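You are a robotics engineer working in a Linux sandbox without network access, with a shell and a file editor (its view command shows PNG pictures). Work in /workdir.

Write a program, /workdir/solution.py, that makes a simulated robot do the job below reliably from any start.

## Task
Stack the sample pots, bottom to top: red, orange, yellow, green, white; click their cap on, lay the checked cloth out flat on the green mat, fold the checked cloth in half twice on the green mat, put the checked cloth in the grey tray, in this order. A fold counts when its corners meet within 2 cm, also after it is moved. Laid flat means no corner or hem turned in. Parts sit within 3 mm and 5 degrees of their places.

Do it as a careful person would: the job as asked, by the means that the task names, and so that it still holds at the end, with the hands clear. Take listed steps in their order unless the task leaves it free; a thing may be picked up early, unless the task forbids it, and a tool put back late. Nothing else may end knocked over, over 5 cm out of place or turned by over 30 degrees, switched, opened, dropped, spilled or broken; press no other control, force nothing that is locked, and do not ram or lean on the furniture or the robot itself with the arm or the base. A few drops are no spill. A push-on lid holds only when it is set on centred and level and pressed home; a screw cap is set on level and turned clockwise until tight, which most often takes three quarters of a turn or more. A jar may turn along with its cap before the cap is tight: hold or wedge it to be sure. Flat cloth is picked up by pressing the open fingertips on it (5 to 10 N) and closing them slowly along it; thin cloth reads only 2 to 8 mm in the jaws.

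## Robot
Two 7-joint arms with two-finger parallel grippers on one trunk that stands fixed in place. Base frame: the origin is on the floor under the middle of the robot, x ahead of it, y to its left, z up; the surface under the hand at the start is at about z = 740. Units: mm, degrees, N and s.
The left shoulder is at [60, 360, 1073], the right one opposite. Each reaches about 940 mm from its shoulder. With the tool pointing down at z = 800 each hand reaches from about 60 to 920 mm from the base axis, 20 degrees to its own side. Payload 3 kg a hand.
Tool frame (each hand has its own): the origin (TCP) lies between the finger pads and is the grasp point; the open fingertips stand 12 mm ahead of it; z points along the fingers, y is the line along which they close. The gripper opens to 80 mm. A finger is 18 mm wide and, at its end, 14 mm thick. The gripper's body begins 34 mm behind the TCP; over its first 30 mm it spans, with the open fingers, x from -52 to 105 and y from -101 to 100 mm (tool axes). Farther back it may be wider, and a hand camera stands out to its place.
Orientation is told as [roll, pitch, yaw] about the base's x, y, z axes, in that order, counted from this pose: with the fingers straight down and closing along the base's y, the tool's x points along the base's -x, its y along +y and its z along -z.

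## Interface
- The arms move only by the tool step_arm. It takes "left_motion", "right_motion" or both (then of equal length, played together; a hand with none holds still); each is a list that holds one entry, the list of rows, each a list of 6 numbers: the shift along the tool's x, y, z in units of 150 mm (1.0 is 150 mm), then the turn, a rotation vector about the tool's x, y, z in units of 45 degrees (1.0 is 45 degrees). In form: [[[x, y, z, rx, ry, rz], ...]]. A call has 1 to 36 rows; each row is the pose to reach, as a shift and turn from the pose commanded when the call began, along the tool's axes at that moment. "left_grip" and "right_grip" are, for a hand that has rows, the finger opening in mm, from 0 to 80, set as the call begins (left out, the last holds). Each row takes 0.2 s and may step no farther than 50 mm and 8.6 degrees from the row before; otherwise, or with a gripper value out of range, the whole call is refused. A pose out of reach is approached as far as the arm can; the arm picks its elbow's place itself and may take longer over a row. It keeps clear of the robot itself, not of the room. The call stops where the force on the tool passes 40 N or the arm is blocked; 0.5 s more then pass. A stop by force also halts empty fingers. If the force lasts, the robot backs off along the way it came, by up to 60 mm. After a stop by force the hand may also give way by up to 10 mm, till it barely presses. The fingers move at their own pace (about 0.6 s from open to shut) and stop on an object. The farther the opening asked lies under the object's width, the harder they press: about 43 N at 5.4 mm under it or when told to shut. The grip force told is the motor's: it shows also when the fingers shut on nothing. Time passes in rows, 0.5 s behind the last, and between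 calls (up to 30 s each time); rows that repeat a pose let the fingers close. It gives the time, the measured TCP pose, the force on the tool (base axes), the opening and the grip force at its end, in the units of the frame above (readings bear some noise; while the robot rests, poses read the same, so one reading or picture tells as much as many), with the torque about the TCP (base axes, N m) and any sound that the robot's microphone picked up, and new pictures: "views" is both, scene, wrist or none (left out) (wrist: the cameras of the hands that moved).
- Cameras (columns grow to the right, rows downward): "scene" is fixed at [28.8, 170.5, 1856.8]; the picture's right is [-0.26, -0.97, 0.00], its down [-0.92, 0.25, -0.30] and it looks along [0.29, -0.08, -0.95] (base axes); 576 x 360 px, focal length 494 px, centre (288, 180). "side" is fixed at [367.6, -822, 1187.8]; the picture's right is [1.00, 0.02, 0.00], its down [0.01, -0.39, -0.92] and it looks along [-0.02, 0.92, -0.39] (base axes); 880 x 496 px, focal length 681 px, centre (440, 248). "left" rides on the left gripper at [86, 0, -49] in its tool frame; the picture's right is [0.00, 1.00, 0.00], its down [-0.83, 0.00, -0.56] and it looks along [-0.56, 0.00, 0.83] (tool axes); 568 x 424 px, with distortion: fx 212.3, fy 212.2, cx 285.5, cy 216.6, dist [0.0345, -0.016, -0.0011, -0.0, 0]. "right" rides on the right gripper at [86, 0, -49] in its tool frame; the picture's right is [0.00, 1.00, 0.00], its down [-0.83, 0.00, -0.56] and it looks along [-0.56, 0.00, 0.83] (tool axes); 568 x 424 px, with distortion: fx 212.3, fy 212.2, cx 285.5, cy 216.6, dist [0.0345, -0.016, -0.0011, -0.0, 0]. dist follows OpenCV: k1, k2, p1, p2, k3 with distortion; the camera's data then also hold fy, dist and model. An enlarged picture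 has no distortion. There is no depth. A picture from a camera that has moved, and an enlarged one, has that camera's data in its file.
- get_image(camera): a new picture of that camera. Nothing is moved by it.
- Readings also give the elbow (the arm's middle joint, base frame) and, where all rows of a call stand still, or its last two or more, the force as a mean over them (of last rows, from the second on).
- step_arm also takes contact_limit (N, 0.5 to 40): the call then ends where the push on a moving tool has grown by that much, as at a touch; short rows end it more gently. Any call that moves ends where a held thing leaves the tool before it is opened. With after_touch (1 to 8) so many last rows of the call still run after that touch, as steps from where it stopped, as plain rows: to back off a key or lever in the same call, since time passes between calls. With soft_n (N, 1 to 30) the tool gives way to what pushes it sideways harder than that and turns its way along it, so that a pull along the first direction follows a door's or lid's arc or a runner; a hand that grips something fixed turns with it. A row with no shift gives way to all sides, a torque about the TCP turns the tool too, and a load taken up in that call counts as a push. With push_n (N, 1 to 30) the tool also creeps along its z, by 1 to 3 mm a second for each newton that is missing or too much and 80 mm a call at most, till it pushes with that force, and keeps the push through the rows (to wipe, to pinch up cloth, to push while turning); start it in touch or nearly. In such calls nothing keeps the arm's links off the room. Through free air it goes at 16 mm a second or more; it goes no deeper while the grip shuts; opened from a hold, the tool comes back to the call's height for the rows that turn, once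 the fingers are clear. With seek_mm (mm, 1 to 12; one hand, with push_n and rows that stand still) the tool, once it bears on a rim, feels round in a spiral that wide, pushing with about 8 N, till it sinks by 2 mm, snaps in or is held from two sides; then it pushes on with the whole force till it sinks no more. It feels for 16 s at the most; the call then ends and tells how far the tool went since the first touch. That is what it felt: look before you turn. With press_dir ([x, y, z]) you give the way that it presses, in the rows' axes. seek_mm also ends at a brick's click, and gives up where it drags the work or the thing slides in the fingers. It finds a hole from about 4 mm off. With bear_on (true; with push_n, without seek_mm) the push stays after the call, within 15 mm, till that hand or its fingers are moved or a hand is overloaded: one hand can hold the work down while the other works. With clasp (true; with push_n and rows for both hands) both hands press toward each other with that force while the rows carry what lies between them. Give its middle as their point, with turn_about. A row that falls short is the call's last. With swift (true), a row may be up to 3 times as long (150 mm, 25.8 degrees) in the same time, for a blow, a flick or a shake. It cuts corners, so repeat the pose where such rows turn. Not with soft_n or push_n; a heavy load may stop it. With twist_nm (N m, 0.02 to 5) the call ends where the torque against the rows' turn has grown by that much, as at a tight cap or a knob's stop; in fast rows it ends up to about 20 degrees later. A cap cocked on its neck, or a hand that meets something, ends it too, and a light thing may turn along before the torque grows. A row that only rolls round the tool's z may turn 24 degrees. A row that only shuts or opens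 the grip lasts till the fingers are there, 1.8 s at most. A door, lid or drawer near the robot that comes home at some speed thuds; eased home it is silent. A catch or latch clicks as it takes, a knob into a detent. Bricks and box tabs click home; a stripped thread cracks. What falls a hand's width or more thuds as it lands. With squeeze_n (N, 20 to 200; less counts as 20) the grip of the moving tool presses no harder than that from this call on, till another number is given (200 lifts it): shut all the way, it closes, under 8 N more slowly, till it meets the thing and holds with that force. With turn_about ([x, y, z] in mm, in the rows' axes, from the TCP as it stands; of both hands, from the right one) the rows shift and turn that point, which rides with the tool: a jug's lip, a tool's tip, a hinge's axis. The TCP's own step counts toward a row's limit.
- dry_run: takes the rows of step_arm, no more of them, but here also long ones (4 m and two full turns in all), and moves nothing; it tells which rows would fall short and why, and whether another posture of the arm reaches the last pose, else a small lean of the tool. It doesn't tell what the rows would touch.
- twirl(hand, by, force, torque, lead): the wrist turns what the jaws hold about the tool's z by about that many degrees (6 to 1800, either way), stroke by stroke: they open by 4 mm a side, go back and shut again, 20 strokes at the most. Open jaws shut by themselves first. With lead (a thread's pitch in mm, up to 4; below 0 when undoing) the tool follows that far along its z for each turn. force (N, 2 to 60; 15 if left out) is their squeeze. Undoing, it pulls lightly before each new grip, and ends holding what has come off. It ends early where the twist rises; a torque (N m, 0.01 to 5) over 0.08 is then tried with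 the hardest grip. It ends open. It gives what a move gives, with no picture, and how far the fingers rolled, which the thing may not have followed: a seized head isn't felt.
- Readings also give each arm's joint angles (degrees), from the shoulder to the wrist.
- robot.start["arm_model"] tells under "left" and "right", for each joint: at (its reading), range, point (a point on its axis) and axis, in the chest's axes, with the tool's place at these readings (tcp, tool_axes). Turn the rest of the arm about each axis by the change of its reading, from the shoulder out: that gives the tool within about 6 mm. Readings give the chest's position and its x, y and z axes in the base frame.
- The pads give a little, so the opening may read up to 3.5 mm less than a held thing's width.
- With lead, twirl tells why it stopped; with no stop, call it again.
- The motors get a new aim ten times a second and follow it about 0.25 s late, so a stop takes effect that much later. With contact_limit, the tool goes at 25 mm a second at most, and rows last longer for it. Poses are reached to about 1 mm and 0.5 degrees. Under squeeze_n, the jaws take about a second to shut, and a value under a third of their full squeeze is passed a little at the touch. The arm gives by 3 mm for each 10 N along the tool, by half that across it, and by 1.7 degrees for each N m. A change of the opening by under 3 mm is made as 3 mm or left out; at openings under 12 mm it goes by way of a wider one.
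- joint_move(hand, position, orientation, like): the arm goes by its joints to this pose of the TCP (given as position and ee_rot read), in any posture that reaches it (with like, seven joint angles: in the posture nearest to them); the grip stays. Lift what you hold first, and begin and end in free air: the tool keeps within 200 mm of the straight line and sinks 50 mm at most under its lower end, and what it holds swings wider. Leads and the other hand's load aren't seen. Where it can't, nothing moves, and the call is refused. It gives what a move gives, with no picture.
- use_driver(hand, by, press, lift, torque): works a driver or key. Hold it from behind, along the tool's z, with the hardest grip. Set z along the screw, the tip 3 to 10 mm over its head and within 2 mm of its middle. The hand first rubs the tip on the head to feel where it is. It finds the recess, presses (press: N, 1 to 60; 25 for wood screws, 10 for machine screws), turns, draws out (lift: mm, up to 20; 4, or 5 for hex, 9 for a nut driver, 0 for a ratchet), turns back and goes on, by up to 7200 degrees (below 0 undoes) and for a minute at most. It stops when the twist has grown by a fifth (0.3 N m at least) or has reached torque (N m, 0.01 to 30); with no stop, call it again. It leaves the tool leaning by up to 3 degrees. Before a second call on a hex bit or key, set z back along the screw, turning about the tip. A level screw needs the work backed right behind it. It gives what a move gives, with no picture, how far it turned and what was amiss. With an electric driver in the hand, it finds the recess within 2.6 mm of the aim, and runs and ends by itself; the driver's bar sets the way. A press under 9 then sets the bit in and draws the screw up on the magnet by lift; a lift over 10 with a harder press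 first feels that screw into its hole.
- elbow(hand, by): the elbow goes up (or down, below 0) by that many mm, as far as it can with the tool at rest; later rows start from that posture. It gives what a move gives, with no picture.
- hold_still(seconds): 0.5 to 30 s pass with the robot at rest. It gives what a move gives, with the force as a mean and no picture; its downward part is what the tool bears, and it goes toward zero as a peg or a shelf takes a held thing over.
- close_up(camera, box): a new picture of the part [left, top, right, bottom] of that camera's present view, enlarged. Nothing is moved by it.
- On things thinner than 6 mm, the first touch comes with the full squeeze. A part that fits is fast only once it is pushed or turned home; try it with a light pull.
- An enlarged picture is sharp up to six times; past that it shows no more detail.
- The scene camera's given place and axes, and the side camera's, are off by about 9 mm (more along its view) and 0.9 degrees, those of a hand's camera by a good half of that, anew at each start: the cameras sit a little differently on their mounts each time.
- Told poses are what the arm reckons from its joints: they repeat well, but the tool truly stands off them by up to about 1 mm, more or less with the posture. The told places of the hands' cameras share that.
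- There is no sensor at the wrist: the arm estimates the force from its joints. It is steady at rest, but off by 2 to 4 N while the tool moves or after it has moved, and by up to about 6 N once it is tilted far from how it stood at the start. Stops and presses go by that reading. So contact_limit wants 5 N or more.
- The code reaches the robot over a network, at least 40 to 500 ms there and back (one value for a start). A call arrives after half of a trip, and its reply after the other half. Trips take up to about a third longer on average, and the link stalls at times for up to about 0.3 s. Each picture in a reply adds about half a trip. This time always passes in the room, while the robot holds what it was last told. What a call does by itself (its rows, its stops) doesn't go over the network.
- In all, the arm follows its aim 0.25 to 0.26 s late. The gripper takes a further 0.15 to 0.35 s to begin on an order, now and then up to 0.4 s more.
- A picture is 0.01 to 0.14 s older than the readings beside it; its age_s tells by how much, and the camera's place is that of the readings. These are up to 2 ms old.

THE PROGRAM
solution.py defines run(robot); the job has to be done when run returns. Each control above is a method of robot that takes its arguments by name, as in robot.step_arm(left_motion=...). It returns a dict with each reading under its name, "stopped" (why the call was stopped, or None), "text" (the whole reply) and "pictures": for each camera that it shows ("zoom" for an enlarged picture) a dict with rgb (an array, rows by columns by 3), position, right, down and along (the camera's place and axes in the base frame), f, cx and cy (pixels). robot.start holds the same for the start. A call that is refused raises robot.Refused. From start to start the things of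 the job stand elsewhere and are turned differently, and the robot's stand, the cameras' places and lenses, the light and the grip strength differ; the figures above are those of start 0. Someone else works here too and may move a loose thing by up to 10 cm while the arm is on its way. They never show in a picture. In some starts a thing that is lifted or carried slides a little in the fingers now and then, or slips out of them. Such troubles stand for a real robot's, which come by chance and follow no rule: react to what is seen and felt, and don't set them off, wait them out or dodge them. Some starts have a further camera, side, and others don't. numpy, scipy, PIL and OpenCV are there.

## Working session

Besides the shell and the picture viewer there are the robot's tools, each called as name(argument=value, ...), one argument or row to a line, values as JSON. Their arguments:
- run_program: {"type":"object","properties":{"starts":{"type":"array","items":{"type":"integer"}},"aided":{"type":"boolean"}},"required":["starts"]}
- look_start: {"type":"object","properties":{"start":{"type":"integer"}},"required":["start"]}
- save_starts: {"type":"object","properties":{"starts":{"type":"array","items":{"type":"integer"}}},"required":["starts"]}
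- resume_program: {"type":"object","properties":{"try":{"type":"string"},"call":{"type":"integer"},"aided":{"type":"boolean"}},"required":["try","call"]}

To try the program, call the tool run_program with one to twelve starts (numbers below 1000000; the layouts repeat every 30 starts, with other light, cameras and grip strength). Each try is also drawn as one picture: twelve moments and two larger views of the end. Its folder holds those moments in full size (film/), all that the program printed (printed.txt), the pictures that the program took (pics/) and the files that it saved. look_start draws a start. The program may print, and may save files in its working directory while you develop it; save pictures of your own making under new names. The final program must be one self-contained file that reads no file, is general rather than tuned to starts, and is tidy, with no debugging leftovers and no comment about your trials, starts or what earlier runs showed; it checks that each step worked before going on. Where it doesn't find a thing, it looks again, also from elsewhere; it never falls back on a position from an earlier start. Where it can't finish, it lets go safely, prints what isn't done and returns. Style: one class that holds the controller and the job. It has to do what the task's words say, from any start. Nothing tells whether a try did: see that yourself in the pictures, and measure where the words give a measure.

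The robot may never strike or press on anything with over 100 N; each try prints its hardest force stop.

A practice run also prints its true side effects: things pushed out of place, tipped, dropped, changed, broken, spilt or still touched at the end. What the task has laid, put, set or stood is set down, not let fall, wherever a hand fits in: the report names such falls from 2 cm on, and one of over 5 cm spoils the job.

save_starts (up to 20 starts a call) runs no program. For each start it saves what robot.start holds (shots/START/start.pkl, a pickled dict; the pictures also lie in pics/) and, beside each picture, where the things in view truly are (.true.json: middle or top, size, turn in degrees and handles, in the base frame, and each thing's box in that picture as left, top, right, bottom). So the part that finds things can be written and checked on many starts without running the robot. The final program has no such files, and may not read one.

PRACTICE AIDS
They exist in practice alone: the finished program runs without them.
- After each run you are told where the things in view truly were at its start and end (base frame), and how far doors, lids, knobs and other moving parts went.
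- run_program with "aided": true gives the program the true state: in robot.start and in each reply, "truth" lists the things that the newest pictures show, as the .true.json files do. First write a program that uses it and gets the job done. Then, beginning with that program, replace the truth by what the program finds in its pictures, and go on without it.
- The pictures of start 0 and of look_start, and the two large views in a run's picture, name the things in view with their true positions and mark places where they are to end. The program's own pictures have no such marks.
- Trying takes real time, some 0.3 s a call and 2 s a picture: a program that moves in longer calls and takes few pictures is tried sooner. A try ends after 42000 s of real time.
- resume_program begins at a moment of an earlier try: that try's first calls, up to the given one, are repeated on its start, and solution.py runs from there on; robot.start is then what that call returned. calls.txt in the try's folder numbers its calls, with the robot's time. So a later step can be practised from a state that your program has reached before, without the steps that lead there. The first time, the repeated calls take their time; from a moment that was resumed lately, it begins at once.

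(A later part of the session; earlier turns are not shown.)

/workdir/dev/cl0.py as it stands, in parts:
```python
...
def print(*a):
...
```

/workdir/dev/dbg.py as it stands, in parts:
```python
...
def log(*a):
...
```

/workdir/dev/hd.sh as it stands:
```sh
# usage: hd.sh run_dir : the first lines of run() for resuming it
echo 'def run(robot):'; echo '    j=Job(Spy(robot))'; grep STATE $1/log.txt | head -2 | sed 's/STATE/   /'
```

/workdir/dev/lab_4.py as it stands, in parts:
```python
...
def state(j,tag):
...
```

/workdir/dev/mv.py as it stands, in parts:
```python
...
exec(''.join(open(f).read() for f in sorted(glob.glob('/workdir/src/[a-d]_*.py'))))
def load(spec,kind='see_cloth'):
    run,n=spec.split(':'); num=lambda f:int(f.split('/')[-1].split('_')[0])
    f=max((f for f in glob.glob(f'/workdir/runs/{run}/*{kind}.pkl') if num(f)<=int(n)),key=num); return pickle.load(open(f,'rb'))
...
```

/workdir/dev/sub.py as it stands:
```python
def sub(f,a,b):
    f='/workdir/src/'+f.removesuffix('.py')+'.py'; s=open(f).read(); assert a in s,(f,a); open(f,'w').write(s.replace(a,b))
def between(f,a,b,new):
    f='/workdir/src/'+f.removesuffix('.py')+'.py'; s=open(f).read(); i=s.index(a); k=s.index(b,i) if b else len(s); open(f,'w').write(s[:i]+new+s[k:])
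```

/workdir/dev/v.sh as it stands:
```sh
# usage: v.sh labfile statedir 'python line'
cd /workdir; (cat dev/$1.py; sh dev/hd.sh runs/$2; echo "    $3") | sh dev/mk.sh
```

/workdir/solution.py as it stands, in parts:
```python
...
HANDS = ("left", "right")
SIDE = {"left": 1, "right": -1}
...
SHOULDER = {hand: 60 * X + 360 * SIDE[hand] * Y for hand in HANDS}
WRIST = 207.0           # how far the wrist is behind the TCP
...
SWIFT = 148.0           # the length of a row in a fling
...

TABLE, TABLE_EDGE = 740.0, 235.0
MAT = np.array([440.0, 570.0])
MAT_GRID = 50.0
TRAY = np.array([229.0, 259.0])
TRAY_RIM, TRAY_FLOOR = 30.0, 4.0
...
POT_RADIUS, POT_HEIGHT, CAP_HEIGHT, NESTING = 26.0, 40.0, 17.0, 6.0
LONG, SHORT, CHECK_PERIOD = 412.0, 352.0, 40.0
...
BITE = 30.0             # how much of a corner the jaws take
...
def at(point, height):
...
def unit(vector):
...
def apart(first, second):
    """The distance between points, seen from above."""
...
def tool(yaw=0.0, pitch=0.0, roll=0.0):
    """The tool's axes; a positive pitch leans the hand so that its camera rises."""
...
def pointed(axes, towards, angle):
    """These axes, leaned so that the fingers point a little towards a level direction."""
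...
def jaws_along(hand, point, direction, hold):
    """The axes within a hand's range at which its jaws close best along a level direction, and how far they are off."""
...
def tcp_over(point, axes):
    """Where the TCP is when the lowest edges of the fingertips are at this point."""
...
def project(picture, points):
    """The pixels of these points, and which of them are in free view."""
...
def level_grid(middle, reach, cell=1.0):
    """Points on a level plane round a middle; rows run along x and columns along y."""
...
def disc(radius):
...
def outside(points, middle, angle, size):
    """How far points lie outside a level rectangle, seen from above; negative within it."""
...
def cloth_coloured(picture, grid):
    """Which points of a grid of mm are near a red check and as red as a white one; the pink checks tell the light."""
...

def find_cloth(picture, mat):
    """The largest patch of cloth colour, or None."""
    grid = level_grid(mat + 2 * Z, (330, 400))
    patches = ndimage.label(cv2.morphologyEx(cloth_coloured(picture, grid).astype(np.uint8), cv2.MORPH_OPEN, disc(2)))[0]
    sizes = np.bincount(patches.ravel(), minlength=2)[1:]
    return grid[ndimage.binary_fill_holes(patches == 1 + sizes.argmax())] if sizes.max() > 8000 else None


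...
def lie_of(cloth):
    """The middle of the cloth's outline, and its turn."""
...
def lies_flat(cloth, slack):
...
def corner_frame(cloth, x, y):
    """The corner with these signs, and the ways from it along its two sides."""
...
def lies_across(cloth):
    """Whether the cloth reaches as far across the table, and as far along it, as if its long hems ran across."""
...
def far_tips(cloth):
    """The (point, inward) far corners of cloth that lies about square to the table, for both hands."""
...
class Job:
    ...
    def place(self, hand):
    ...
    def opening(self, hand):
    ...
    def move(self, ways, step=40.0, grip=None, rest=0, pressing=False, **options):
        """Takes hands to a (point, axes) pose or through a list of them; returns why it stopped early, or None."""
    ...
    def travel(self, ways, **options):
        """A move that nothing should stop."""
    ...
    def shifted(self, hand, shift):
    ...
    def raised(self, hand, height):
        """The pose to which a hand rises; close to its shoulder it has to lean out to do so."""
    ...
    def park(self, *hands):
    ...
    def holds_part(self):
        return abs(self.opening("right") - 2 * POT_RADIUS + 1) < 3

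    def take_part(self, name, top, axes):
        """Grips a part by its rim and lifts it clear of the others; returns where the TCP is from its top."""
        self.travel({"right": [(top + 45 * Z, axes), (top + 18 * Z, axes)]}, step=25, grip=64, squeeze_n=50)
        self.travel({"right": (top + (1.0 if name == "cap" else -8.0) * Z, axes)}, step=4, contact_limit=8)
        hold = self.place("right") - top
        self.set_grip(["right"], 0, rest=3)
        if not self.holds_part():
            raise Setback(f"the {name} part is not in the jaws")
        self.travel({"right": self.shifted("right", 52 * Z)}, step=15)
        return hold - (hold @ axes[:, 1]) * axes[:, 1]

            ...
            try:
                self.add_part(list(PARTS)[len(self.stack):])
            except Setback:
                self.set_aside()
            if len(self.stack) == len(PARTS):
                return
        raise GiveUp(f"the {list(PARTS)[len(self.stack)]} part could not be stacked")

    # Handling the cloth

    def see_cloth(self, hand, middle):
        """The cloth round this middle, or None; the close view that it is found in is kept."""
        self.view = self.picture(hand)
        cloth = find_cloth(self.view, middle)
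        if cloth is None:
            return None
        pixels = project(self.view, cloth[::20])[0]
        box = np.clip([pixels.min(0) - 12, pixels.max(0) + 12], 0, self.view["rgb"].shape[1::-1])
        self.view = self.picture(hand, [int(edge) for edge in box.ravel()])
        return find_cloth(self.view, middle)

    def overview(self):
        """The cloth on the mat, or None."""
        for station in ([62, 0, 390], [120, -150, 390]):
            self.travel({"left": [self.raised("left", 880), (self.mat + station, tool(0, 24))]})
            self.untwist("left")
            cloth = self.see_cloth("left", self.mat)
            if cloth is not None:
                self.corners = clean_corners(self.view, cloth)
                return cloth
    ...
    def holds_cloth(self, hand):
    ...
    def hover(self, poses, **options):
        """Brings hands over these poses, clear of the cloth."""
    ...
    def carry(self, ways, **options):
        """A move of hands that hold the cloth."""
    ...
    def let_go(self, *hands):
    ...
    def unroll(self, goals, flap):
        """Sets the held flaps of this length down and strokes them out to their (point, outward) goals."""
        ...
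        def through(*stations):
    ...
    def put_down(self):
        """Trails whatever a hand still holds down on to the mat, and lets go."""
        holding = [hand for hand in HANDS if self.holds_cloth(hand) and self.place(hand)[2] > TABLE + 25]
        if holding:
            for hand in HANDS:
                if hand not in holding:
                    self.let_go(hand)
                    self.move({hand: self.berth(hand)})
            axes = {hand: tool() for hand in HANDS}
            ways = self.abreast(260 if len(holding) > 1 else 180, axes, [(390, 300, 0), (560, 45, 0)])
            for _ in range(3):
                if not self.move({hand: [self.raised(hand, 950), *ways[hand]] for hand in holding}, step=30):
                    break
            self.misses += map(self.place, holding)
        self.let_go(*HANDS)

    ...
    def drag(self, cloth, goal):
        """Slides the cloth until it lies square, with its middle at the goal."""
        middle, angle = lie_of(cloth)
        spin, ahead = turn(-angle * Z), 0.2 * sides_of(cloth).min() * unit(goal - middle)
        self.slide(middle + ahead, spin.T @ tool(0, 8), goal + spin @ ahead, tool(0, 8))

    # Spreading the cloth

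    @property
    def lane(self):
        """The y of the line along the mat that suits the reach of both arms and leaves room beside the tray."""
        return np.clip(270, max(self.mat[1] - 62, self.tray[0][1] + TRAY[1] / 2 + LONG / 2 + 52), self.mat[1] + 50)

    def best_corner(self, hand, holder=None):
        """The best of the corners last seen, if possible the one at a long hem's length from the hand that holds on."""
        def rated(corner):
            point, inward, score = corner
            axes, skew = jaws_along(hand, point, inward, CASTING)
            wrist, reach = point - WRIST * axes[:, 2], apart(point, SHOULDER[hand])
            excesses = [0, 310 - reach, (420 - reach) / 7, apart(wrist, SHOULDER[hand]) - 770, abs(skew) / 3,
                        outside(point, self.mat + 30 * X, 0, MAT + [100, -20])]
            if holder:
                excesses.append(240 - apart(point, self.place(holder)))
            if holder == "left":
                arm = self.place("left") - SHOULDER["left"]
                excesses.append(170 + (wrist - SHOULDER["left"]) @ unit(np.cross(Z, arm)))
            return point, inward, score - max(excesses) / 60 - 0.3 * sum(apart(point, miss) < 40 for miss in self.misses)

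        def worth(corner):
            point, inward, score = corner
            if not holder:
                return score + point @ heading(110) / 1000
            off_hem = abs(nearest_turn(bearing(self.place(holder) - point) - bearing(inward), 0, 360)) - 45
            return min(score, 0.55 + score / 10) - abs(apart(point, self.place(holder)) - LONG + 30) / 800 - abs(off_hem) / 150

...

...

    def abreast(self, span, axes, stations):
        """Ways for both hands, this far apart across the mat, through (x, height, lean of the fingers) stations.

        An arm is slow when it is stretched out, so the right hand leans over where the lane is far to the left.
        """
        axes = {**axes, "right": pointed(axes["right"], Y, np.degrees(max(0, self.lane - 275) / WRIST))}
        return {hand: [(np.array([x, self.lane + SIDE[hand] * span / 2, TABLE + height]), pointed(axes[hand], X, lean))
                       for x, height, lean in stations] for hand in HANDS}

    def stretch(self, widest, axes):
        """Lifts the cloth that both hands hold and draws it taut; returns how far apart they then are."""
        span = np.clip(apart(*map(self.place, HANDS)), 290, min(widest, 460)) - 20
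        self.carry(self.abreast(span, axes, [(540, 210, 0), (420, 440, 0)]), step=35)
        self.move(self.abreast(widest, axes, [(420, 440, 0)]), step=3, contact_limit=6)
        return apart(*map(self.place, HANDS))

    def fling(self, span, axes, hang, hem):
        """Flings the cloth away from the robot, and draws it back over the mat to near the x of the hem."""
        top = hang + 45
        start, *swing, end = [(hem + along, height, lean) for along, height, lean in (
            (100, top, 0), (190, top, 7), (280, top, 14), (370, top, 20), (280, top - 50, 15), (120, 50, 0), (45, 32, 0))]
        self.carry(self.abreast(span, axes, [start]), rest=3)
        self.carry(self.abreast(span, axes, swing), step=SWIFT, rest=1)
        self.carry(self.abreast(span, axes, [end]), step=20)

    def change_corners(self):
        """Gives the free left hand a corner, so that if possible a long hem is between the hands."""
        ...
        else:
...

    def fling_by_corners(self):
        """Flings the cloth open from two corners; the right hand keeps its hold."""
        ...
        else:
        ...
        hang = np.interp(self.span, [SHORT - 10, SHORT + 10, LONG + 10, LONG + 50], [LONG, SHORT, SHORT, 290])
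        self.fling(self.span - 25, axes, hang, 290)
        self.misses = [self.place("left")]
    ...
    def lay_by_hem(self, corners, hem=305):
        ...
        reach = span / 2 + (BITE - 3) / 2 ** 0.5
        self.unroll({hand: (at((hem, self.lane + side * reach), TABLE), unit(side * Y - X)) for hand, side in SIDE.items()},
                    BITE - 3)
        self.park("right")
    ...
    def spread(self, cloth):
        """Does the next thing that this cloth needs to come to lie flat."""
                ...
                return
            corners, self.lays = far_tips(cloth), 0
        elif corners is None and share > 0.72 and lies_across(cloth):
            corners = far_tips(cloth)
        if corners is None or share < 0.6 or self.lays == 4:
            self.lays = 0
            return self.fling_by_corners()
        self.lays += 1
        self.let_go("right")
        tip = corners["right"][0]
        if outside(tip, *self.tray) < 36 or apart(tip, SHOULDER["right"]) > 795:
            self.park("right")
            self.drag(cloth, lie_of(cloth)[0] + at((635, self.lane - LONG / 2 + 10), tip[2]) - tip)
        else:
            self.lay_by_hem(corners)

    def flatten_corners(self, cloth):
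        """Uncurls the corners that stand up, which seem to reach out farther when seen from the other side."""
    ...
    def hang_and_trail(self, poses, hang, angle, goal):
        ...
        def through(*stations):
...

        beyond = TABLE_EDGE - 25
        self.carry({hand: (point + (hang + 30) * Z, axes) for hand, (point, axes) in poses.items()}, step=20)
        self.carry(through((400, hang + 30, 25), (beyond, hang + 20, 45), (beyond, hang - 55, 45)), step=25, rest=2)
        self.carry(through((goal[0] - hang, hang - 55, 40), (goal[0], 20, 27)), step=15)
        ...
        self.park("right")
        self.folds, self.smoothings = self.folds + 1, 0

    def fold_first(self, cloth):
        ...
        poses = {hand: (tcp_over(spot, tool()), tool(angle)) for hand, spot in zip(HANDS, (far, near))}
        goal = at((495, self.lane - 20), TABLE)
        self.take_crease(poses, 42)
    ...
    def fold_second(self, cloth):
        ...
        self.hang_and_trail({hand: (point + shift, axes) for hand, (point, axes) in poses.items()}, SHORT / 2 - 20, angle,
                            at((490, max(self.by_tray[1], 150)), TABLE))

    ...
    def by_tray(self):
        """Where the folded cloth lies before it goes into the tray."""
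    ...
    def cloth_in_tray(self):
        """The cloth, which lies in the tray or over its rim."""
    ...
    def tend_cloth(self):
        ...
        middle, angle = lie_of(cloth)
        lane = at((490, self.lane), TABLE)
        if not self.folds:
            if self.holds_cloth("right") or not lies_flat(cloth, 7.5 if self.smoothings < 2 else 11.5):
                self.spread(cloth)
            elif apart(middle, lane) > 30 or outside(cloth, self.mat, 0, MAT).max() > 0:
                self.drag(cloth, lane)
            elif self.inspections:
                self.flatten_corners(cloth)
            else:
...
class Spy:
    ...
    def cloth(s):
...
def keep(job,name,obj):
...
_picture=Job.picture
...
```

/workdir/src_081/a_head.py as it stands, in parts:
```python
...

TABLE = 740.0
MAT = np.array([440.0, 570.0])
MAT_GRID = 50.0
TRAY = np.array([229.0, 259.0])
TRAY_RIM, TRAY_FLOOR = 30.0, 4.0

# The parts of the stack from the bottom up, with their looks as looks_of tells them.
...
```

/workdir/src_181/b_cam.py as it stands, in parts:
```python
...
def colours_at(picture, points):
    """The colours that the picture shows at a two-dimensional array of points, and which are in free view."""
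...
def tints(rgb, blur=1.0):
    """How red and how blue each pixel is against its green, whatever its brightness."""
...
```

View /workdir/pics/m.png

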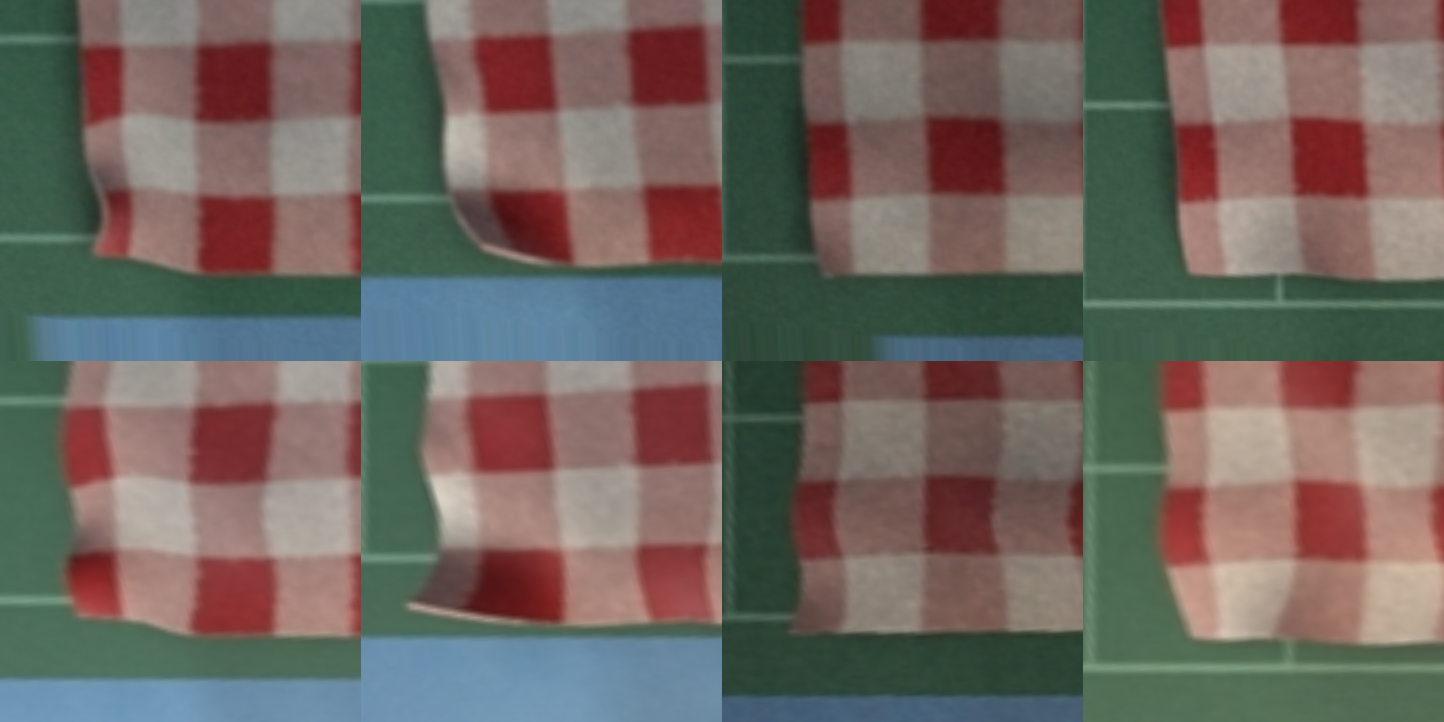

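```bash
cd /workdir && python3 dev/insp.py runs/173_* > /tmp/i.txt; python3 - <<'E'
import re,glob
rows={}
for l in open('/tmp/i.txt'):
    a=l.split('|'); rows[tuple(a[0].split())]=a[1].strip()
for d in sorted(glob.glob('/workdir/runs/173_*')):
    L=open(d+'/log.txt').read().split('\n'); o=[]; f=0
    for i,l in enumerate(L):
        if l.startswith('DO insp'): o.append('['+rows.get((d.split('/')[-1],L[i+1].split()[0][1:]),'')+']')
        if l.startswith('DO u') and o and o[-1][-1] in ']u':
            p=[float(v) for v in re.findall(r'[-\d.]+',l)]
            if p[0]<400 and p[1]>300: o.append('u')
        if l.startswith('DO fold_second'): f=1
        if l.startswith('DO lay') and o: o.append('.')
        if f and l.startswith('cloth'):
            f=0; c=eval(re.search(r'\[\[.*\]\]',l).group()); o.append('=> top%d'%(max(p[2] for p in c)-740))
    print(d[-3:],*o)
E
```

```text
276 [-0.1 h-0.9 z4] [-0.1 h-1.8 z3] => top20 . . [2.1 h 2.1 z5] => top21
279 [6.1 h 0.5 z8] u [0.0 h 1.6 z2] => top11 . [5.6 h 1.4 z8] u [2.1 h 3.8 z4] => top14
280 [3.5 h 2.3 z6] [2.8 h 2.5 z6] => top8 . . [2.7 h 0.1 z4]
281 [0.7 h 1.0 z2] => top15 . [4.9 h 0.1 z8] [5.5 h 0.4 z8] u => top2
282 [3.5 h 4.8 z4] [2.1 h 2.5 z4] . [5.6 h 3.2 z6] u [3.5 h 4.2 z5] u . [6.1 h 2.7 z6] u [2.1 h 4.0 z2] => top7
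283 [1.4 h 2.4 z3] => top10 . [0.0 h 1.7 z3] => top10 . . [-0.7 h-1.4 z1]
284 [4.1 h 3.2 z6] . . [8.9 h 1.6 z13] u [4.1 h 1.6 z5] . . [4.2 h 4.1 z7] => top28 .
285 [2.7 h 1.0 z3] [3.4 h 0.7 z3] => top16 . [0.7 h 0.5 z1] => top14
286 [13.2 h 3.4 z15] u [4.2 h 3.1 z4] => top19
287 [0.7 h-1.3 z2] => top19 . [-0.7 h 1.0 z1] [-1.4 h-0.1 z1] u
288 [4.2 h 1.0 z8] [3.5 h 0.1 z8] => top16 [1.4 h 2.3 z5] [1.4 h 2.2 z5] => top23 . [-1.4 h-0.7 z1] [-0.7 h 0.3 z1]
289 => top19 [1.4 h 3.2 z2] => top6
```

```bash
cd /workdir && python3 - <<'E'
import re,glob,numpy as np
R=[]
def M(l):
    c=np.array(eval(re.search(r'\[\[.*\]\]',l).group())); return c,max(np.linalg.norm(a-b) for a in c for b in c)
for d in sorted(glob.glob('/workdir/runs/1[67]*')):
    try: L=open(d+'/log.txt').read().split('\n')
    except: continue
    cur=None
    for l in L:
        if l.startswith('cloth') and '[[' in l: last=l
        if l.startswith('shortfall'): sf=float(l.split()[1])
        if l.startswith('DO put_in'): c,m=M(last); cur=[d[14:],sf,c[:,2].max()-740,round(m)]
        if re.match('DONE|REDO',l) and cur: c,m=M(last); R.append(cur+[sf,c[:,2].max()-744,round(m),l[:4]]); cur=None
for r in sorted(R,key=lambda r:np.hypot(r[1],r[2])): print(round(np.hypot(r[1],r[2]),1),*r)
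E
```

```text
10.4 169_start274 6.7 8 14 6.9 8 13 DONE
12.9 173_start279 8.2 10 15 4.9 11 13 DONE
13.1 173_start283 8.5 10 12 5.1 11 11 DONE
13.5 173_start279 10.1 9 16 8.7 10 13 DONE
14.4 173_start283 11.2 9 13 7.1 11 13 DONE
15.3 169_start278 10.6 11 12 5.4 12 13 DONE
15.4 169_start258 8.2 13 14 5.4 13 14 DONE
16.4 169_start257 12.1 11 11 11.0 12 11 DONE
16.5 169_start259 10.2 13 13 9.4 14 14 DONE
16.7 169_start256 12.5 11 16 10.2 15 15 DONE
16.7 173_start285 12.5 11 18 10.1 12 16 DONE
16.9 169_start271 9.4 14 15 4.8 20 21 DONE
18.0 173_start288 9.9 15 18 8.3 14 16 DONE
18.4 173_start276 15.4 10 18 10.0 19 21 DONE
19.3 173_start286 7.0 18 18 4.0 18 17 DONE
19.3 169_start277 12.2 15 16 7.5 19 19 DONE
20.2 173_start287 14.5 14 19 12.6 14 16 DONE
21.7 169_start273 13.5 17 25 13.5 19 32 REDO
21.8 173_start285 14.8 16 21 11.5 13 17 DONE
22.3 173_start289 14.5 17 18 11.7 16 16 DONE
```

```bash
cd /workdir && for s in 169_start271 169_start277 169_start273 173_start288 173_start289 173_start283 181_start25; do echo $s $(grep -m1 -B8 -E "^(DONE|REDO)" runs/$s/log.txt | grep "^#" | tail -1 | cut -c1-60) $(grep -m1 -B3 -E "^(DONE|REDO)" runs/$s/log.txt | grep -o -m1 "\[\[.*\]\]"); done; ls -d runs/17[0-2]*; ls runs/*/*second_view.pkl | cut -d/ -f2 | uniq -c | tr '\n' ' '; ls runs/*/*stand_up_pot.pkl | cut -d/ -f2 | uniq -c | tr '\n' ' '; grep -l toppled dev/*; head -c 600 runs/181_start22/calls.txt | cut -c1-150; sed -n '112,114p' runs/181_start22/calls.txt | cut -c1-120
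```

```text
169_start271 #408 696.3 second_view<check_tray r[491.2 -11.8 950.1] [ 0.
169_start277 #456 934.6 second_view<check_tray r[485.2 96.5 950.7] [ 0.
169_start273 #640 1107.0 park<take_from_tray r[ 477.2 -284.9 1050.2] [ 0.
173_start288 #442 797.2 cloth_in_tray<check_tray r[ 548.8 -45. 1033.3] [[517, -39, 745], [516, -48, 758], [509, -41, 748], [510, -40, 747]]
173_start289 #418 807.8 cloth_in_tray<check_tray r[ 547. 55.2 1033.2] [[506, 61, 749], [508, 61, 748], [515, 62, 746], [515, 55, 760]]
173_start283 #421 721.3 cloth_in_tray<check_tray r[ 546.5 -43.5 1034.2] [[500, -43, 749], [503, -39, 745], [508, -38, 745], [506, -43, 755]]
181_start25 #455 792.3 cloth_in_tray<check_tray r[ 548.7 -146.1 1033.1]
runs/170_start271
runs/171_start271
runs/172_start271
      1 145_start223       1 145_start225       1 145_start226       1 145_start227       1 145_start228       1 145_start229       1 145_start240       1 155_start223       1 156_start246       1 156_start248       1 156_start250       1 156_start253       1 156_start255       1 169_start256       1 169_start257       1 169_start258       1 169_start259       1 169_start271       1 169_start273       1 169_start274       1 169_start277       1 169_start278       3 152_start128       3 153_start138       6 154_start138       2 173_start286       4 181_start21      24 181_start22 dev/lab_p.py
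1 3.0 s step_arm
2 3.2 s get_image
3 5.7 s step_arm
4 5.9 s get_image
5 8.7 s step_arm
6 9.0 s get_image
7 11.7 s step_arm
8 11.9 s get_image
9 15.2 s step_arm
10 15.4 s get_image
11 19.6 s step_arm
12 22.5 s step_arm
13 22.7 s get_image
14 25.7 s step_arm
15 25.9 s get_image
16 30.6 s step_arm
17 30.8 s get_image
18 33.6 s step_arm
19 35.9 s step_arm
20 36.1 s get_image
21 39.2 s step_arm
22 39.4 s close_up
23 41.6 s step_arm
24 41.8 s close_up
25 43.8 s step_arm
26 45.9 s step_arm
27 47.9 s step_arm
28 49.4 s step_arm
29 53.3 s step_arm
30 54.8 s step_arm
31 58.9 s step_arm
32 60.6 s step_ar
112 213.1 s step_arm
113 214.4 s step_arm
114 216.8 s step_arm
```

```bash
cd /workdir && python3 - <<'E'
exec(open('dev/sub.py').read())
sub('a_head','''TABLE, TABLE_EDGE = 740.0, 235.0
MAT = np.array([440.0, 570.0])
MAT_GRID = 50.0
''','''TABLE = 740.0
HANDY = np.array([490.0, 270.0, TABLE])     # where the middle of the flat cloth suits the reach of both arms best
MAT = np.array([440.0, 570.0])
MAT_GRID = 50.0
MARGIN = 30.0           # the width of the bare table in front of the mat
''')
sub('d_cloth','''def find_cloth(picture, mat):
    """The largest patch of cloth colour, or None."""
    grid = level_grid(mat + 2 * Z, (330, 400))
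    patches = ndimage.label(cv2.morphologyEx(cloth_coloured(picture, grid).astype(np.uint8), cv2.MORPH_OPEN, disc(2)))[0]
''','''def find_cloth(picture, middle, edge):
    """The largest patch of cloth colour behind the table's edge, or None."""
    grid = level_grid(middle + 2 * Z, (330, 400))
    covered = cloth_coloured(picture, grid) & (grid[..., 0] > edge)
    patches = ndimage.label(cv2.morphologyEx(covered.astype(np.uint8), cv2.MORPH_OPEN, disc(2)))[0]
''')
sub('g_spread','find_cloth(self.view, middle)','find_cloth(self.view, middle, self.edge)')
sub('g_spread','''    # Handling the cloth

''','''    # Handling the cloth

    @property
    def edge(self):
        """The x of the table's near edge."""
        return self.mat[0] - MAT[0] / 2 - MARGIN

    @property
    def bed(self):
        """The handiest place for the middle of the flat cloth that is on the mat and leaves room beside the tray."""
        lane = np.clip(HANDY[1], max(self.mat[1] - 62, self.tray[0][1] + TRAY[1] / 2 + LONG / 2 + 52), self.mat[1] + 50)
        return at((max(HANDY[0], self.mat[0] - 8), lane), TABLE)

''')
between('g_spread','''    @property
    def lane''','    def best_corner','')
sub('g_spread','[(390, 300, 0), (560, 45, 0)]','[(-100, 300, 0), (70, 45, 0)]')
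between('g_spread','    def abreast','    def change_corners','''    def abreast(self, span, axes, stations):
        """Ways for both hands, this far apart across the mat, through (x from the bed, height, lean) stations.

        An arm is slow when it is stretched out, so the right hand leans over where the bed is far from its shoulder.
        """
        axes = {**axes, "right": pointed(axes["right"], np.maximum(self.bed - HANDY, 0), np.degrees(1 / WRIST))}
        return {hand: [(self.bed + [x, SIDE[hand] * span / 2, height], pointed(axes[hand], X, lean))
                       for x, height, lean in stations] for hand in HANDS}

    def stretch(self, widest, axes):
        """Lifts the cloth that both hands hold and draws it taut; returns how far apart they then are."""
        span = np.clip(apart(*map(self.place, HANDS)), 290, min(widest, 460)) - 20
        self.carry(self.abreast(span, axes, [(50, 210, 0), (-70, 440, 0)]), step=35)
        self.move(self.abreast(widest, axes, [(-70, 440, 0)]), step=3, contact_limit=6)
        return apart(*map(self.place, HANDS))

    def fling(self, span, axes, hang, hem):
        """Flings the cloth away from the robot, and draws it back over the mat to near the hem's x from the bed."""
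        top = hang + 45
        start, *swing, end = [(hem + along, height, lean) for along, height, lean in (
            (100, top, 0), (190, top, 7), (280, top, 14), (370, top, 20), (280, top - 50, 15), (120, 50, 0), (45, 32, 0))]
        self.carry(self.abreast(span, axes, [start]), rest=3)
        self.carry(self.abreast(span, axes, swing), step=SWIFT, rest=1)
        self.carry(self.abreast(span, axes, [end]), step=20)

''')
sub('g_spread','self.fling(self.span - 25, axes, hang, 290)','self.fling(self.span - 25, axes, hang, -200)')
sub('g_spread','hem=305','hem=-185')
sub('g_spread','''        self.unroll({hand: (at((hem, self.lane + side * reach), TABLE), unit(side * Y - X)) for hand, side in SIDE.items()},
                    BITE - 3)''','''        self.unroll({hand: (self.bed + [hem, side * reach, 0], unit(side * Y - X)) for hand, side in SIDE.items()}, BITE - 3)''')
between('g_spread','''            corners, self.lays = far_tips(cloth), 0''','''        else:
            self.lay_by_hem''','''            corners = far_tips(cloth)
        elif corners is None and share > 0.72 and lies_across(cloth):
            corners = far_tips(cloth)
        ready = corners is not None and share > 0.6
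        self.lays += ready
        if not ready or self.lays % 6 == 0:
            return self.fling_by_corners()
        self.let_go("right")
        tip = corners["right"][0]
        if outside(tip, *self.tray) < 36 or apart(tip, SHOULDER["right"]) > 795:
            self.park("right")
            goal = max(HANDY[0] + 145, self.edge + SHORT + 15), self.bed[1] - LONG / 2 + 10
            self.drag(cloth, lie_of(cloth)[0] + at(goal, tip[2]) - tip)
''')
sub('h_fold','beyond = TABLE_EDGE - 25','beyond = self.edge - 38')
sub('h_fold','''        self.carry(through((400, hang + 30, 25), (beyond, hang + 20, 45), (beyond, hang - 55, 45)), step=25, rest=2)''',
'''        self.carry(through((beyond + 190, hang + 30, 25), (beyond, hang + 20, 45), (beyond, hang - 55, 45)), step=25, rest=2)''')
sub('h_fold','self.folds, self.smoothings = self.folds + 1, 0','self.folds, self.smoothings, self.lays = self.folds + 1, 0, 0')
sub('h_fold','goal = at((495, self.lane - 20), TABLE)','goal = self.bed + [5, -20, 0]')
sub('h_fold','at((490, max(self.by_tray[1], 150)), TABLE))','at((self.bed[0], max(self.by_tray[1], 150)), TABLE))')
sub('h_fold','''        lane = at((490, self.lane), TABLE)
        if not self.folds:
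            if self.holds_cloth("right") or not lies_flat(cloth, 7.5 if self.smoothings < 2 else 11.5):
                self.spread(cloth)
            elif apart(middle, lane) > 30 or outside(cloth, self.mat, 0, MAT).max() > 0:
                self.drag(cloth, lane)''','''        if not self.folds:
            # A dent that outlasts smoothing and laying anew is a pucker in the hem, not a part that is turned in.
            slack = 7.5 if self.smoothings < 2 else np.interp(self.lays, [2, 7], [11.5, 18])
            if self.holds_cloth("right") or not lies_flat(cloth, slack):
                self.spread(cloth)
            elif apart(middle, self.bed) > 30 or outside(cloth, self.mat, 0, MAT).max() > 0:
                self.drag(cloth, self.bed)''')
sub('f_pots','''        return abs(self.opening("right") - 2 * POT_RADIUS + 1) < 3''','''        return abs(self.opening("right") - 2 * POT_RADIUS + 1) < 3 and self.state["right_gripper_force"] > 2''')
sub('f_pots','''        self.travel({"right": self.shifted("right", 52 * Z)}, step=15)''','''        self.travel({"right": self.shifted("right", 52 * Z)}, step=15, grip=0)''')
E
grep -n "lane\|TABLE_EDGE" src/*.py | cut -c1-100
sed -i 's/^def load/_fc=find_cloth\nfind_cloth=lambda p,m:_fc(p,m,m[0]-250)\ndef load/' dev/mv.py
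cat > dev/lab_5.py <<'E'
def views(j,tag):
    c=j.cloth_in_tray(); corner,sides=corner_frame(c,-1,1); corner=at(corner,744); log('R',tag,corner,j.robot.cloth())
    P={'top':j.view}
    def snap(k):
        p=_picture(j,'right'); px=project(p,corner+np.array([[x,y,z] for x in (-30,70) for y in (-60,20) for z in (0,35)]))[0]
        box=np.clip([px.min(0),px.max(0)],0,[568,424]); P[k]=_picture(j,'right',[int(v) for v in box.ravel()]); log('box',k,box.ravel())
    j.travel({'right':(corner+[80,5,170],tool(0,15))}); snap('over')
    j.travel({'right':(corner+[100,-170,170],tool(0,15))}); snap('slant')
    j.travel({'right':[(corner+[10,-130,h],tool(90,-35)) for h in (170,90)]},step=25); snap('low')
    j.travel({'right':j.raised('right',950)})
    keep(j,'views',(corner,P)); return corner,sides
def unc(j,corner,sides,inset,depth):
    out=-unit(sides.sum(0)); axes=jaws_along('right',corner,out,{'right':(0,0)})[0]
    def pose(i,h): return tcp_over(corner-i*out+h*Z,axes),axes
    j.hover({'right':pose(80,0)},grip=32,squeeze_n=200); j.travel({'right':pose(80,20)},step=25)
    j.travel({'right':[pose(75,14),pose(inset,14),pose(inset,9)]},step=7)
    j.move({'right':pose(inset,-3)},step=.7,contact_limit=5,pressing=True)
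    h=j.place('right')[2]-pose(inset,0)[0][2]-depth
    for o in (26,20,13,32): j.move({'right':pose(inset+16-o/2,h)},grip=o,pressing=True)
    j.travel({'right':j.raised('right',850)})
E
sh dev/v.sh lab_5 169_start271 'c=views(j,"a"); unc(j,*c,32,0.5); c=views(j,"b"); unc(j,*c,32,1); views(j,"c")' && tail -4 solution.py | cut -c1-200 && python3 dev/mock.py "j,c=job('181_start24',1075); j.mat=np.array([498,295,740.]); c=views(j,'a'); unc(j,*c,32,.5)" | tail -22 | cut -c1-120
```

```text
src/b_cam.py:48:def on_plane(picture, rays, height):
src/b_cam.py:54:    """Points on a level plane round a middle; rows run along x and columns along y.
src/b_cam.py:142:    places = on_plane(picture, rays, TABLE)
src/b_cam.py:143:    ways = np.abs(on_plane(picture, local_rays(picture, pixels + normals[:, ::-1] *
src/b_cam.py:160:            places = on_plane(remounted(picture, values[6 * index:6 * index + 6]), 
src/g_spread.py:11:        lane = np.clip(HANDY[1], max(self.mat[1] - 62, self.tray[0][1] + TRAY[1] 
src/g_spread.py:12:        return at((max(HANDY[0], self.mat[0] - 8), lane), TABLE)
    j=Job(Spy(robot))
    j.mat=np.array([494.96, 296.05, 740.0]); j.mount={h:np.array(v) for h,v in {'left': [2.275, 3.475, -4.955, 0.144, 0.041, -0.463], 'right': [3.712, 4.638, -6.38, -0.241, -0.226, 0.015]}.items()}
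    j.tray=(np.array([573.0, -147.9, 770.0]),0,TRAY)
    c=views(j,"a"); unc(j,*c,32,0.5); c=views(j,"b"); unc(j,*c,32,1); views(j,"c")
cloth 0.129 [ 72 100 225 235] 0.933 [15, 12, 10] 
#3 1.0 cloth_in_tray<views r[ 546.2  -46.3 1034. ] [ 0. 15.  0.] F0 o80.0 g30 j3=0 
cloth 0.39 [250 252 225 248] 0.948 [24, 15, 12] 
intray 0.114 [207 213 193 177] 0.424 [14, 13, 12] 
R a [506.4 -37.2 744. ] 
#6 1.0 views<<module> r[586.4 -32.2 914. ] [ 0. 15.  0.] F0 o80.0 g30 j3=0 
box over [342.5  63.7 489.3 239.8]
#9 1.0 views<<module> r[ 606.4 -207.2  914. ] [ 0. 15.  0.] F0 o80.0 g30 j3=0 
box slant [342.5  63.7 489.3 239.8]
#12 1.0 views<<module> r[ 516.4 -167.2  834. ] [  0. -35.  90.] F0 o80.0 g30 j3=0 
box low [342.5  63.7 489.3 239.8]
#15 1.0 views<<module> r[ 516.4 -167.2  950. ] [  0. -35.  90.] F0 o80.0 g30 j3=0 
#16 1.0 hover<unc r[ 555.  -100.7  850. ] [ 0.   0.  37.4] F0 o32.0 g30 j3=0 
#17 1.0 unc<<module> r[ 555.  -100.7  776. ] [ 0.   0.  37.4] F0 o32.0 g30 j3=0 
#18 1.0 unc<<module> r[525.8 -62.6 765. ] [ 0.   0.  37.4] F0 o32.0 g30 j3=0 
#19 1.0 unc<<module> r[525.8 -62.6 753. ] [ 0.   0.  37.4] F0 o32.0 g30 j3=0 
#20 1.0 unc<<module> r[527.6 -65.  752.5] [ 0.   0.  37.4] F0 o26.0 g30 j3=0 
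#21 1.0 unc<<module> r[529.5 -67.4 752.5] [ 0.   0.  37.4] F0 o20.0 g30 j3=0 
#22 1.0 unc<<module> r[531.6 -70.2 752.5] [ 0.   0.  37.4] F0 o13.0 g30 j3=0 
#23 1.0 unc<<module> r[525.8 -62.6 752.5] [ 0.   0.  37.4] F0 o32.0 g30 j3=0 
#24 1.0 unc<<module> r[525.8 -62.6 850. ] [ 0.   0.  37.4] F0 o32.0 g30 j3=0 
```

resume_program(
  try="169_start271",
  call=408,
  aided=true,
)

```text
start 271: the program ran to its end; ended at 765 s after 57 calls; force stops 0; side effects: none; picture: runs/182_start271/film.png
truly, at the start (base frame, mm): red sample pot middle [408.0, -1.0, 760.0], turned -73.0 degrees; orange sample pot middle [286.0, -239.0, 760.0], turned -174.0 degrees; yellow sample pot middle [363.0, -256.0, 760.0], turned 92.0 degrees; green sample pot middle [403.0, -148.0, 760.0], turned -98.0 degrees; white sample pot middle [304.0, -26.0, 760.0], turned -91.0 degrees; black pot cap middle [321.0, -100.0, 748.0], turned -170.0 degrees; checked cloth middle [503.0, 198.0, 765.0], its own corners [[478.0, 144.0, 742.0], [548.0, 99.0, 743.0], [448.0, 193.0, 741.0], [447.0, 354.0, 741.0]], 17% lying open; green mat top [498.0, 295.0, 740.0], turned -90.0 degrees; grey tray top [573.0, -145.0, 744.0], turned -90.0 degrees; grey tray middle [573.0, -145.0, 755.0], turned -90.0 degrees
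truly, at the end (base frame, mm): red sample pot middle [751.0, -213.0, 760.0], turned -129.0 degrees; orange sample pot middle [752.0, -213.0, 794.0], turned 137.0 degrees; yellow sample pot middle [752.0, -213.0, 828.0], turned 42.0 degrees; green sample pot middle [751.0, -213.0, 862.0], turned -147.0 degrees; white sample pot middle [751.0, -213.0, 896.0], turned -112.0 degrees; black pot cap middle [751.0, -213.0, 919.0], turned 140.0 degrees; checked cloth middle [580.0, -144.0, 748.0], its own corners [[506.0, -35.0, 749.0], [509.0, -34.0, 745.0], [514.0, -32.0, 745.0], [517.0, -44.0, 751.0]], 26% lying open; green mat top [498.0, 295.0, 740.0], turned -90.0 degrees; grey tray top [573.0, -145.0, 744.0], turned -90.0 degrees; grey tray middle [573.0, -145.0, 755.0], turned -90.0 degrees; yellow t-shirt middle [392.0, 744.0, 770.0], its own corners (two of the hem, then the upper outer ends) [[314.0, 765.0, 742.0], [380.0, 716.0, 744.0], [379.0, 659.0, 741.0], [337.0, 834.0, 741.0]], the middle of its top edge [490.0, 720.0, 749.0], 17% lying open
```

```bash
cd /workdir; grep "^R\|^box\|unc" runs/182_start271/log.txt | cut -c1-130; cat > dev/vw.py <<'E'
import sys; sys.path.insert(0,'/workdir/dev')
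from mv import *
rows=[]
for f in sorted(glob.glob(sys.argv[1]+'/*views.pkl')):
    o,tr,mat,_=pickle.load(open(f,'rb'))
    if not isinstance(o,tuple): continue
    c,P=o; g=level_grid(c+[25,-25,8],(45,45),.25); t=[colours_at(P[k],g)[0][::-1,::-1,::-1] for k in('over','slant')]
    up=c+[15,-6,10]+level_grid(0*Z,(45,45),.25)@np.array([Z,X,Y]); rgb=colours_at(P['low'],up)[0][::-1]; t.append(rgb[...,::-1])
    t.append(cv2.applyColorMap(np.clip(tints(rgb,3)[0]*300,0,255).astype(np.uint8),cv2.COLORMAP_JET)); rows.append(np.hstack(t))
cv2.imwrite('/workdir/pics/m.png',np.vstack(rows))
E
python3 dev/vw.py runs/182_start271
```

```text
R a [510.5 -35.7 744. ] [[510, -41, 755], [513, -40, 748], [519, -40, 745], [520, -48, 764]] 0.26 top767 d[6, 7, 13, 15, 19, 20]
box over [207.2  88.7 299.1 200.3]
box slant [379.5  60.4 511.5 181.4]
box low [210.6 193.  328.1 249.5]
#14 712.4 hover<unc r[558.7 -98.6 849.9] [-0.1  0.1 37.5] F2.9 o32.2 g0 j3=21 
#15 713.5 unc<run r[559.  -98.4 776.1] [ 0.   0.2 37.5] F3.3 o32.2 g0 j3=16 
#16 716.9 unc<run r[529.  -61.2 765.1] [-0.1  0.1 37.5] F2.9 o32.2 g0 j3=16 
#17 719.3 unc<run r[529.8 -61.2 761.2] [-0.1  0.1 37.5] F4.2 o32.1 g0 j3=15 stopped in row 10 (right hand): 
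#18 721.2 unc<run r[531.9 -64.  760.9] [-0.1  0.1 37.5] F4.6 o26.1 g0 j3=15 
#19 722.5 unc<run r[533.5 -66.  761.1] [-0.1  0.  37.5] F4.5 o19.9 g0 j3=15 
#20 723.8 unc<run r[535.8 -69.3 761.1] [-0.1 -0.1 37.4] F4.1 o12.9 g0 j3=15 
#21 725.1 unc<run r[529.9 -61.8 761. ] [-0.1 -0.1 37.4] F5.5 o31.7 g0 j3=15 
#22 726.2 unc<run r[529.5 -61.9 848.6] [-0.1 -0.1 37.4] F0.7 o31.9 g0 j3=21 
R b [507.6 -32.5 744. ] [[508, -37, 748], [511, -36, 745], [517, -35, 745], [519, -46, 751]] 0.26 top764 d[4, 6, 9, 12, 14, 14]
box over [206.6  89.5 299.2 201.5]
box slant [378.5  60.5 510.  181.1]
box low [211.4 193.1 328.7 249.3]
#36 741.2 hover<unc r[556.7 -96.4 848.7] [-0.4  0.  37.9] F2.1 o32.4 g0 j3=14 
#37 742.3 unc<run r[556.6 -96.7 774.8] [ 0.3  0.  38. ] F2.1 o32.4 g0 j3=11 
#38 744.9 unc<run r[527.1 -57.9 764.2] [ 0.3  0.  38. ] F2.7 o32.4 g0 j3=11 
#39 747.7 unc<run r[527.6 -57.7 761.2] [ 0.3  0.  38. ] F3.2 o32.4 g0 j3=11 stopped in row 11 (right hand): 
#40 749.2 unc<run r[528.8 -60.1 760.9] [-0.1 -0.1 37.8] F6.1 o25.4 g0 j3=10 
#41 750.5 unc<run r[530.7 -62.5 760.9] [-0.1 -0.2 37.8] F6.1 o20.2 g0 j3=10 
#42 751.7 unc<run r[533.  -65.4 760.8] [-0.4 -0.2 37.8] F6.2 o13.4 g0 j3=10 
#43 752.5 unc<run r[527.1 -58.8 760.8] [-0.2  0.2 37.7] F4.0 o32.4 g0 j3=10 
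#44 753.7 unc<run r[526.5 -58.4 849.1] [-0.2  0.1 37.8] F0.8 o32.4 g0 j3=14 
R c [507.  -29.2 744. ] [[506, -35, 749], [509, -34, 745], [514, -32, 745], [517, -44, 751]] 0.26 top761 d[5, 5, 9, 13, 14, 14]
box over [207.5  89.7 300.  201.6]
box slant [379.1  61.3 511.1 181.7]
box low [210.8 193.1 328.6 249.5]
```

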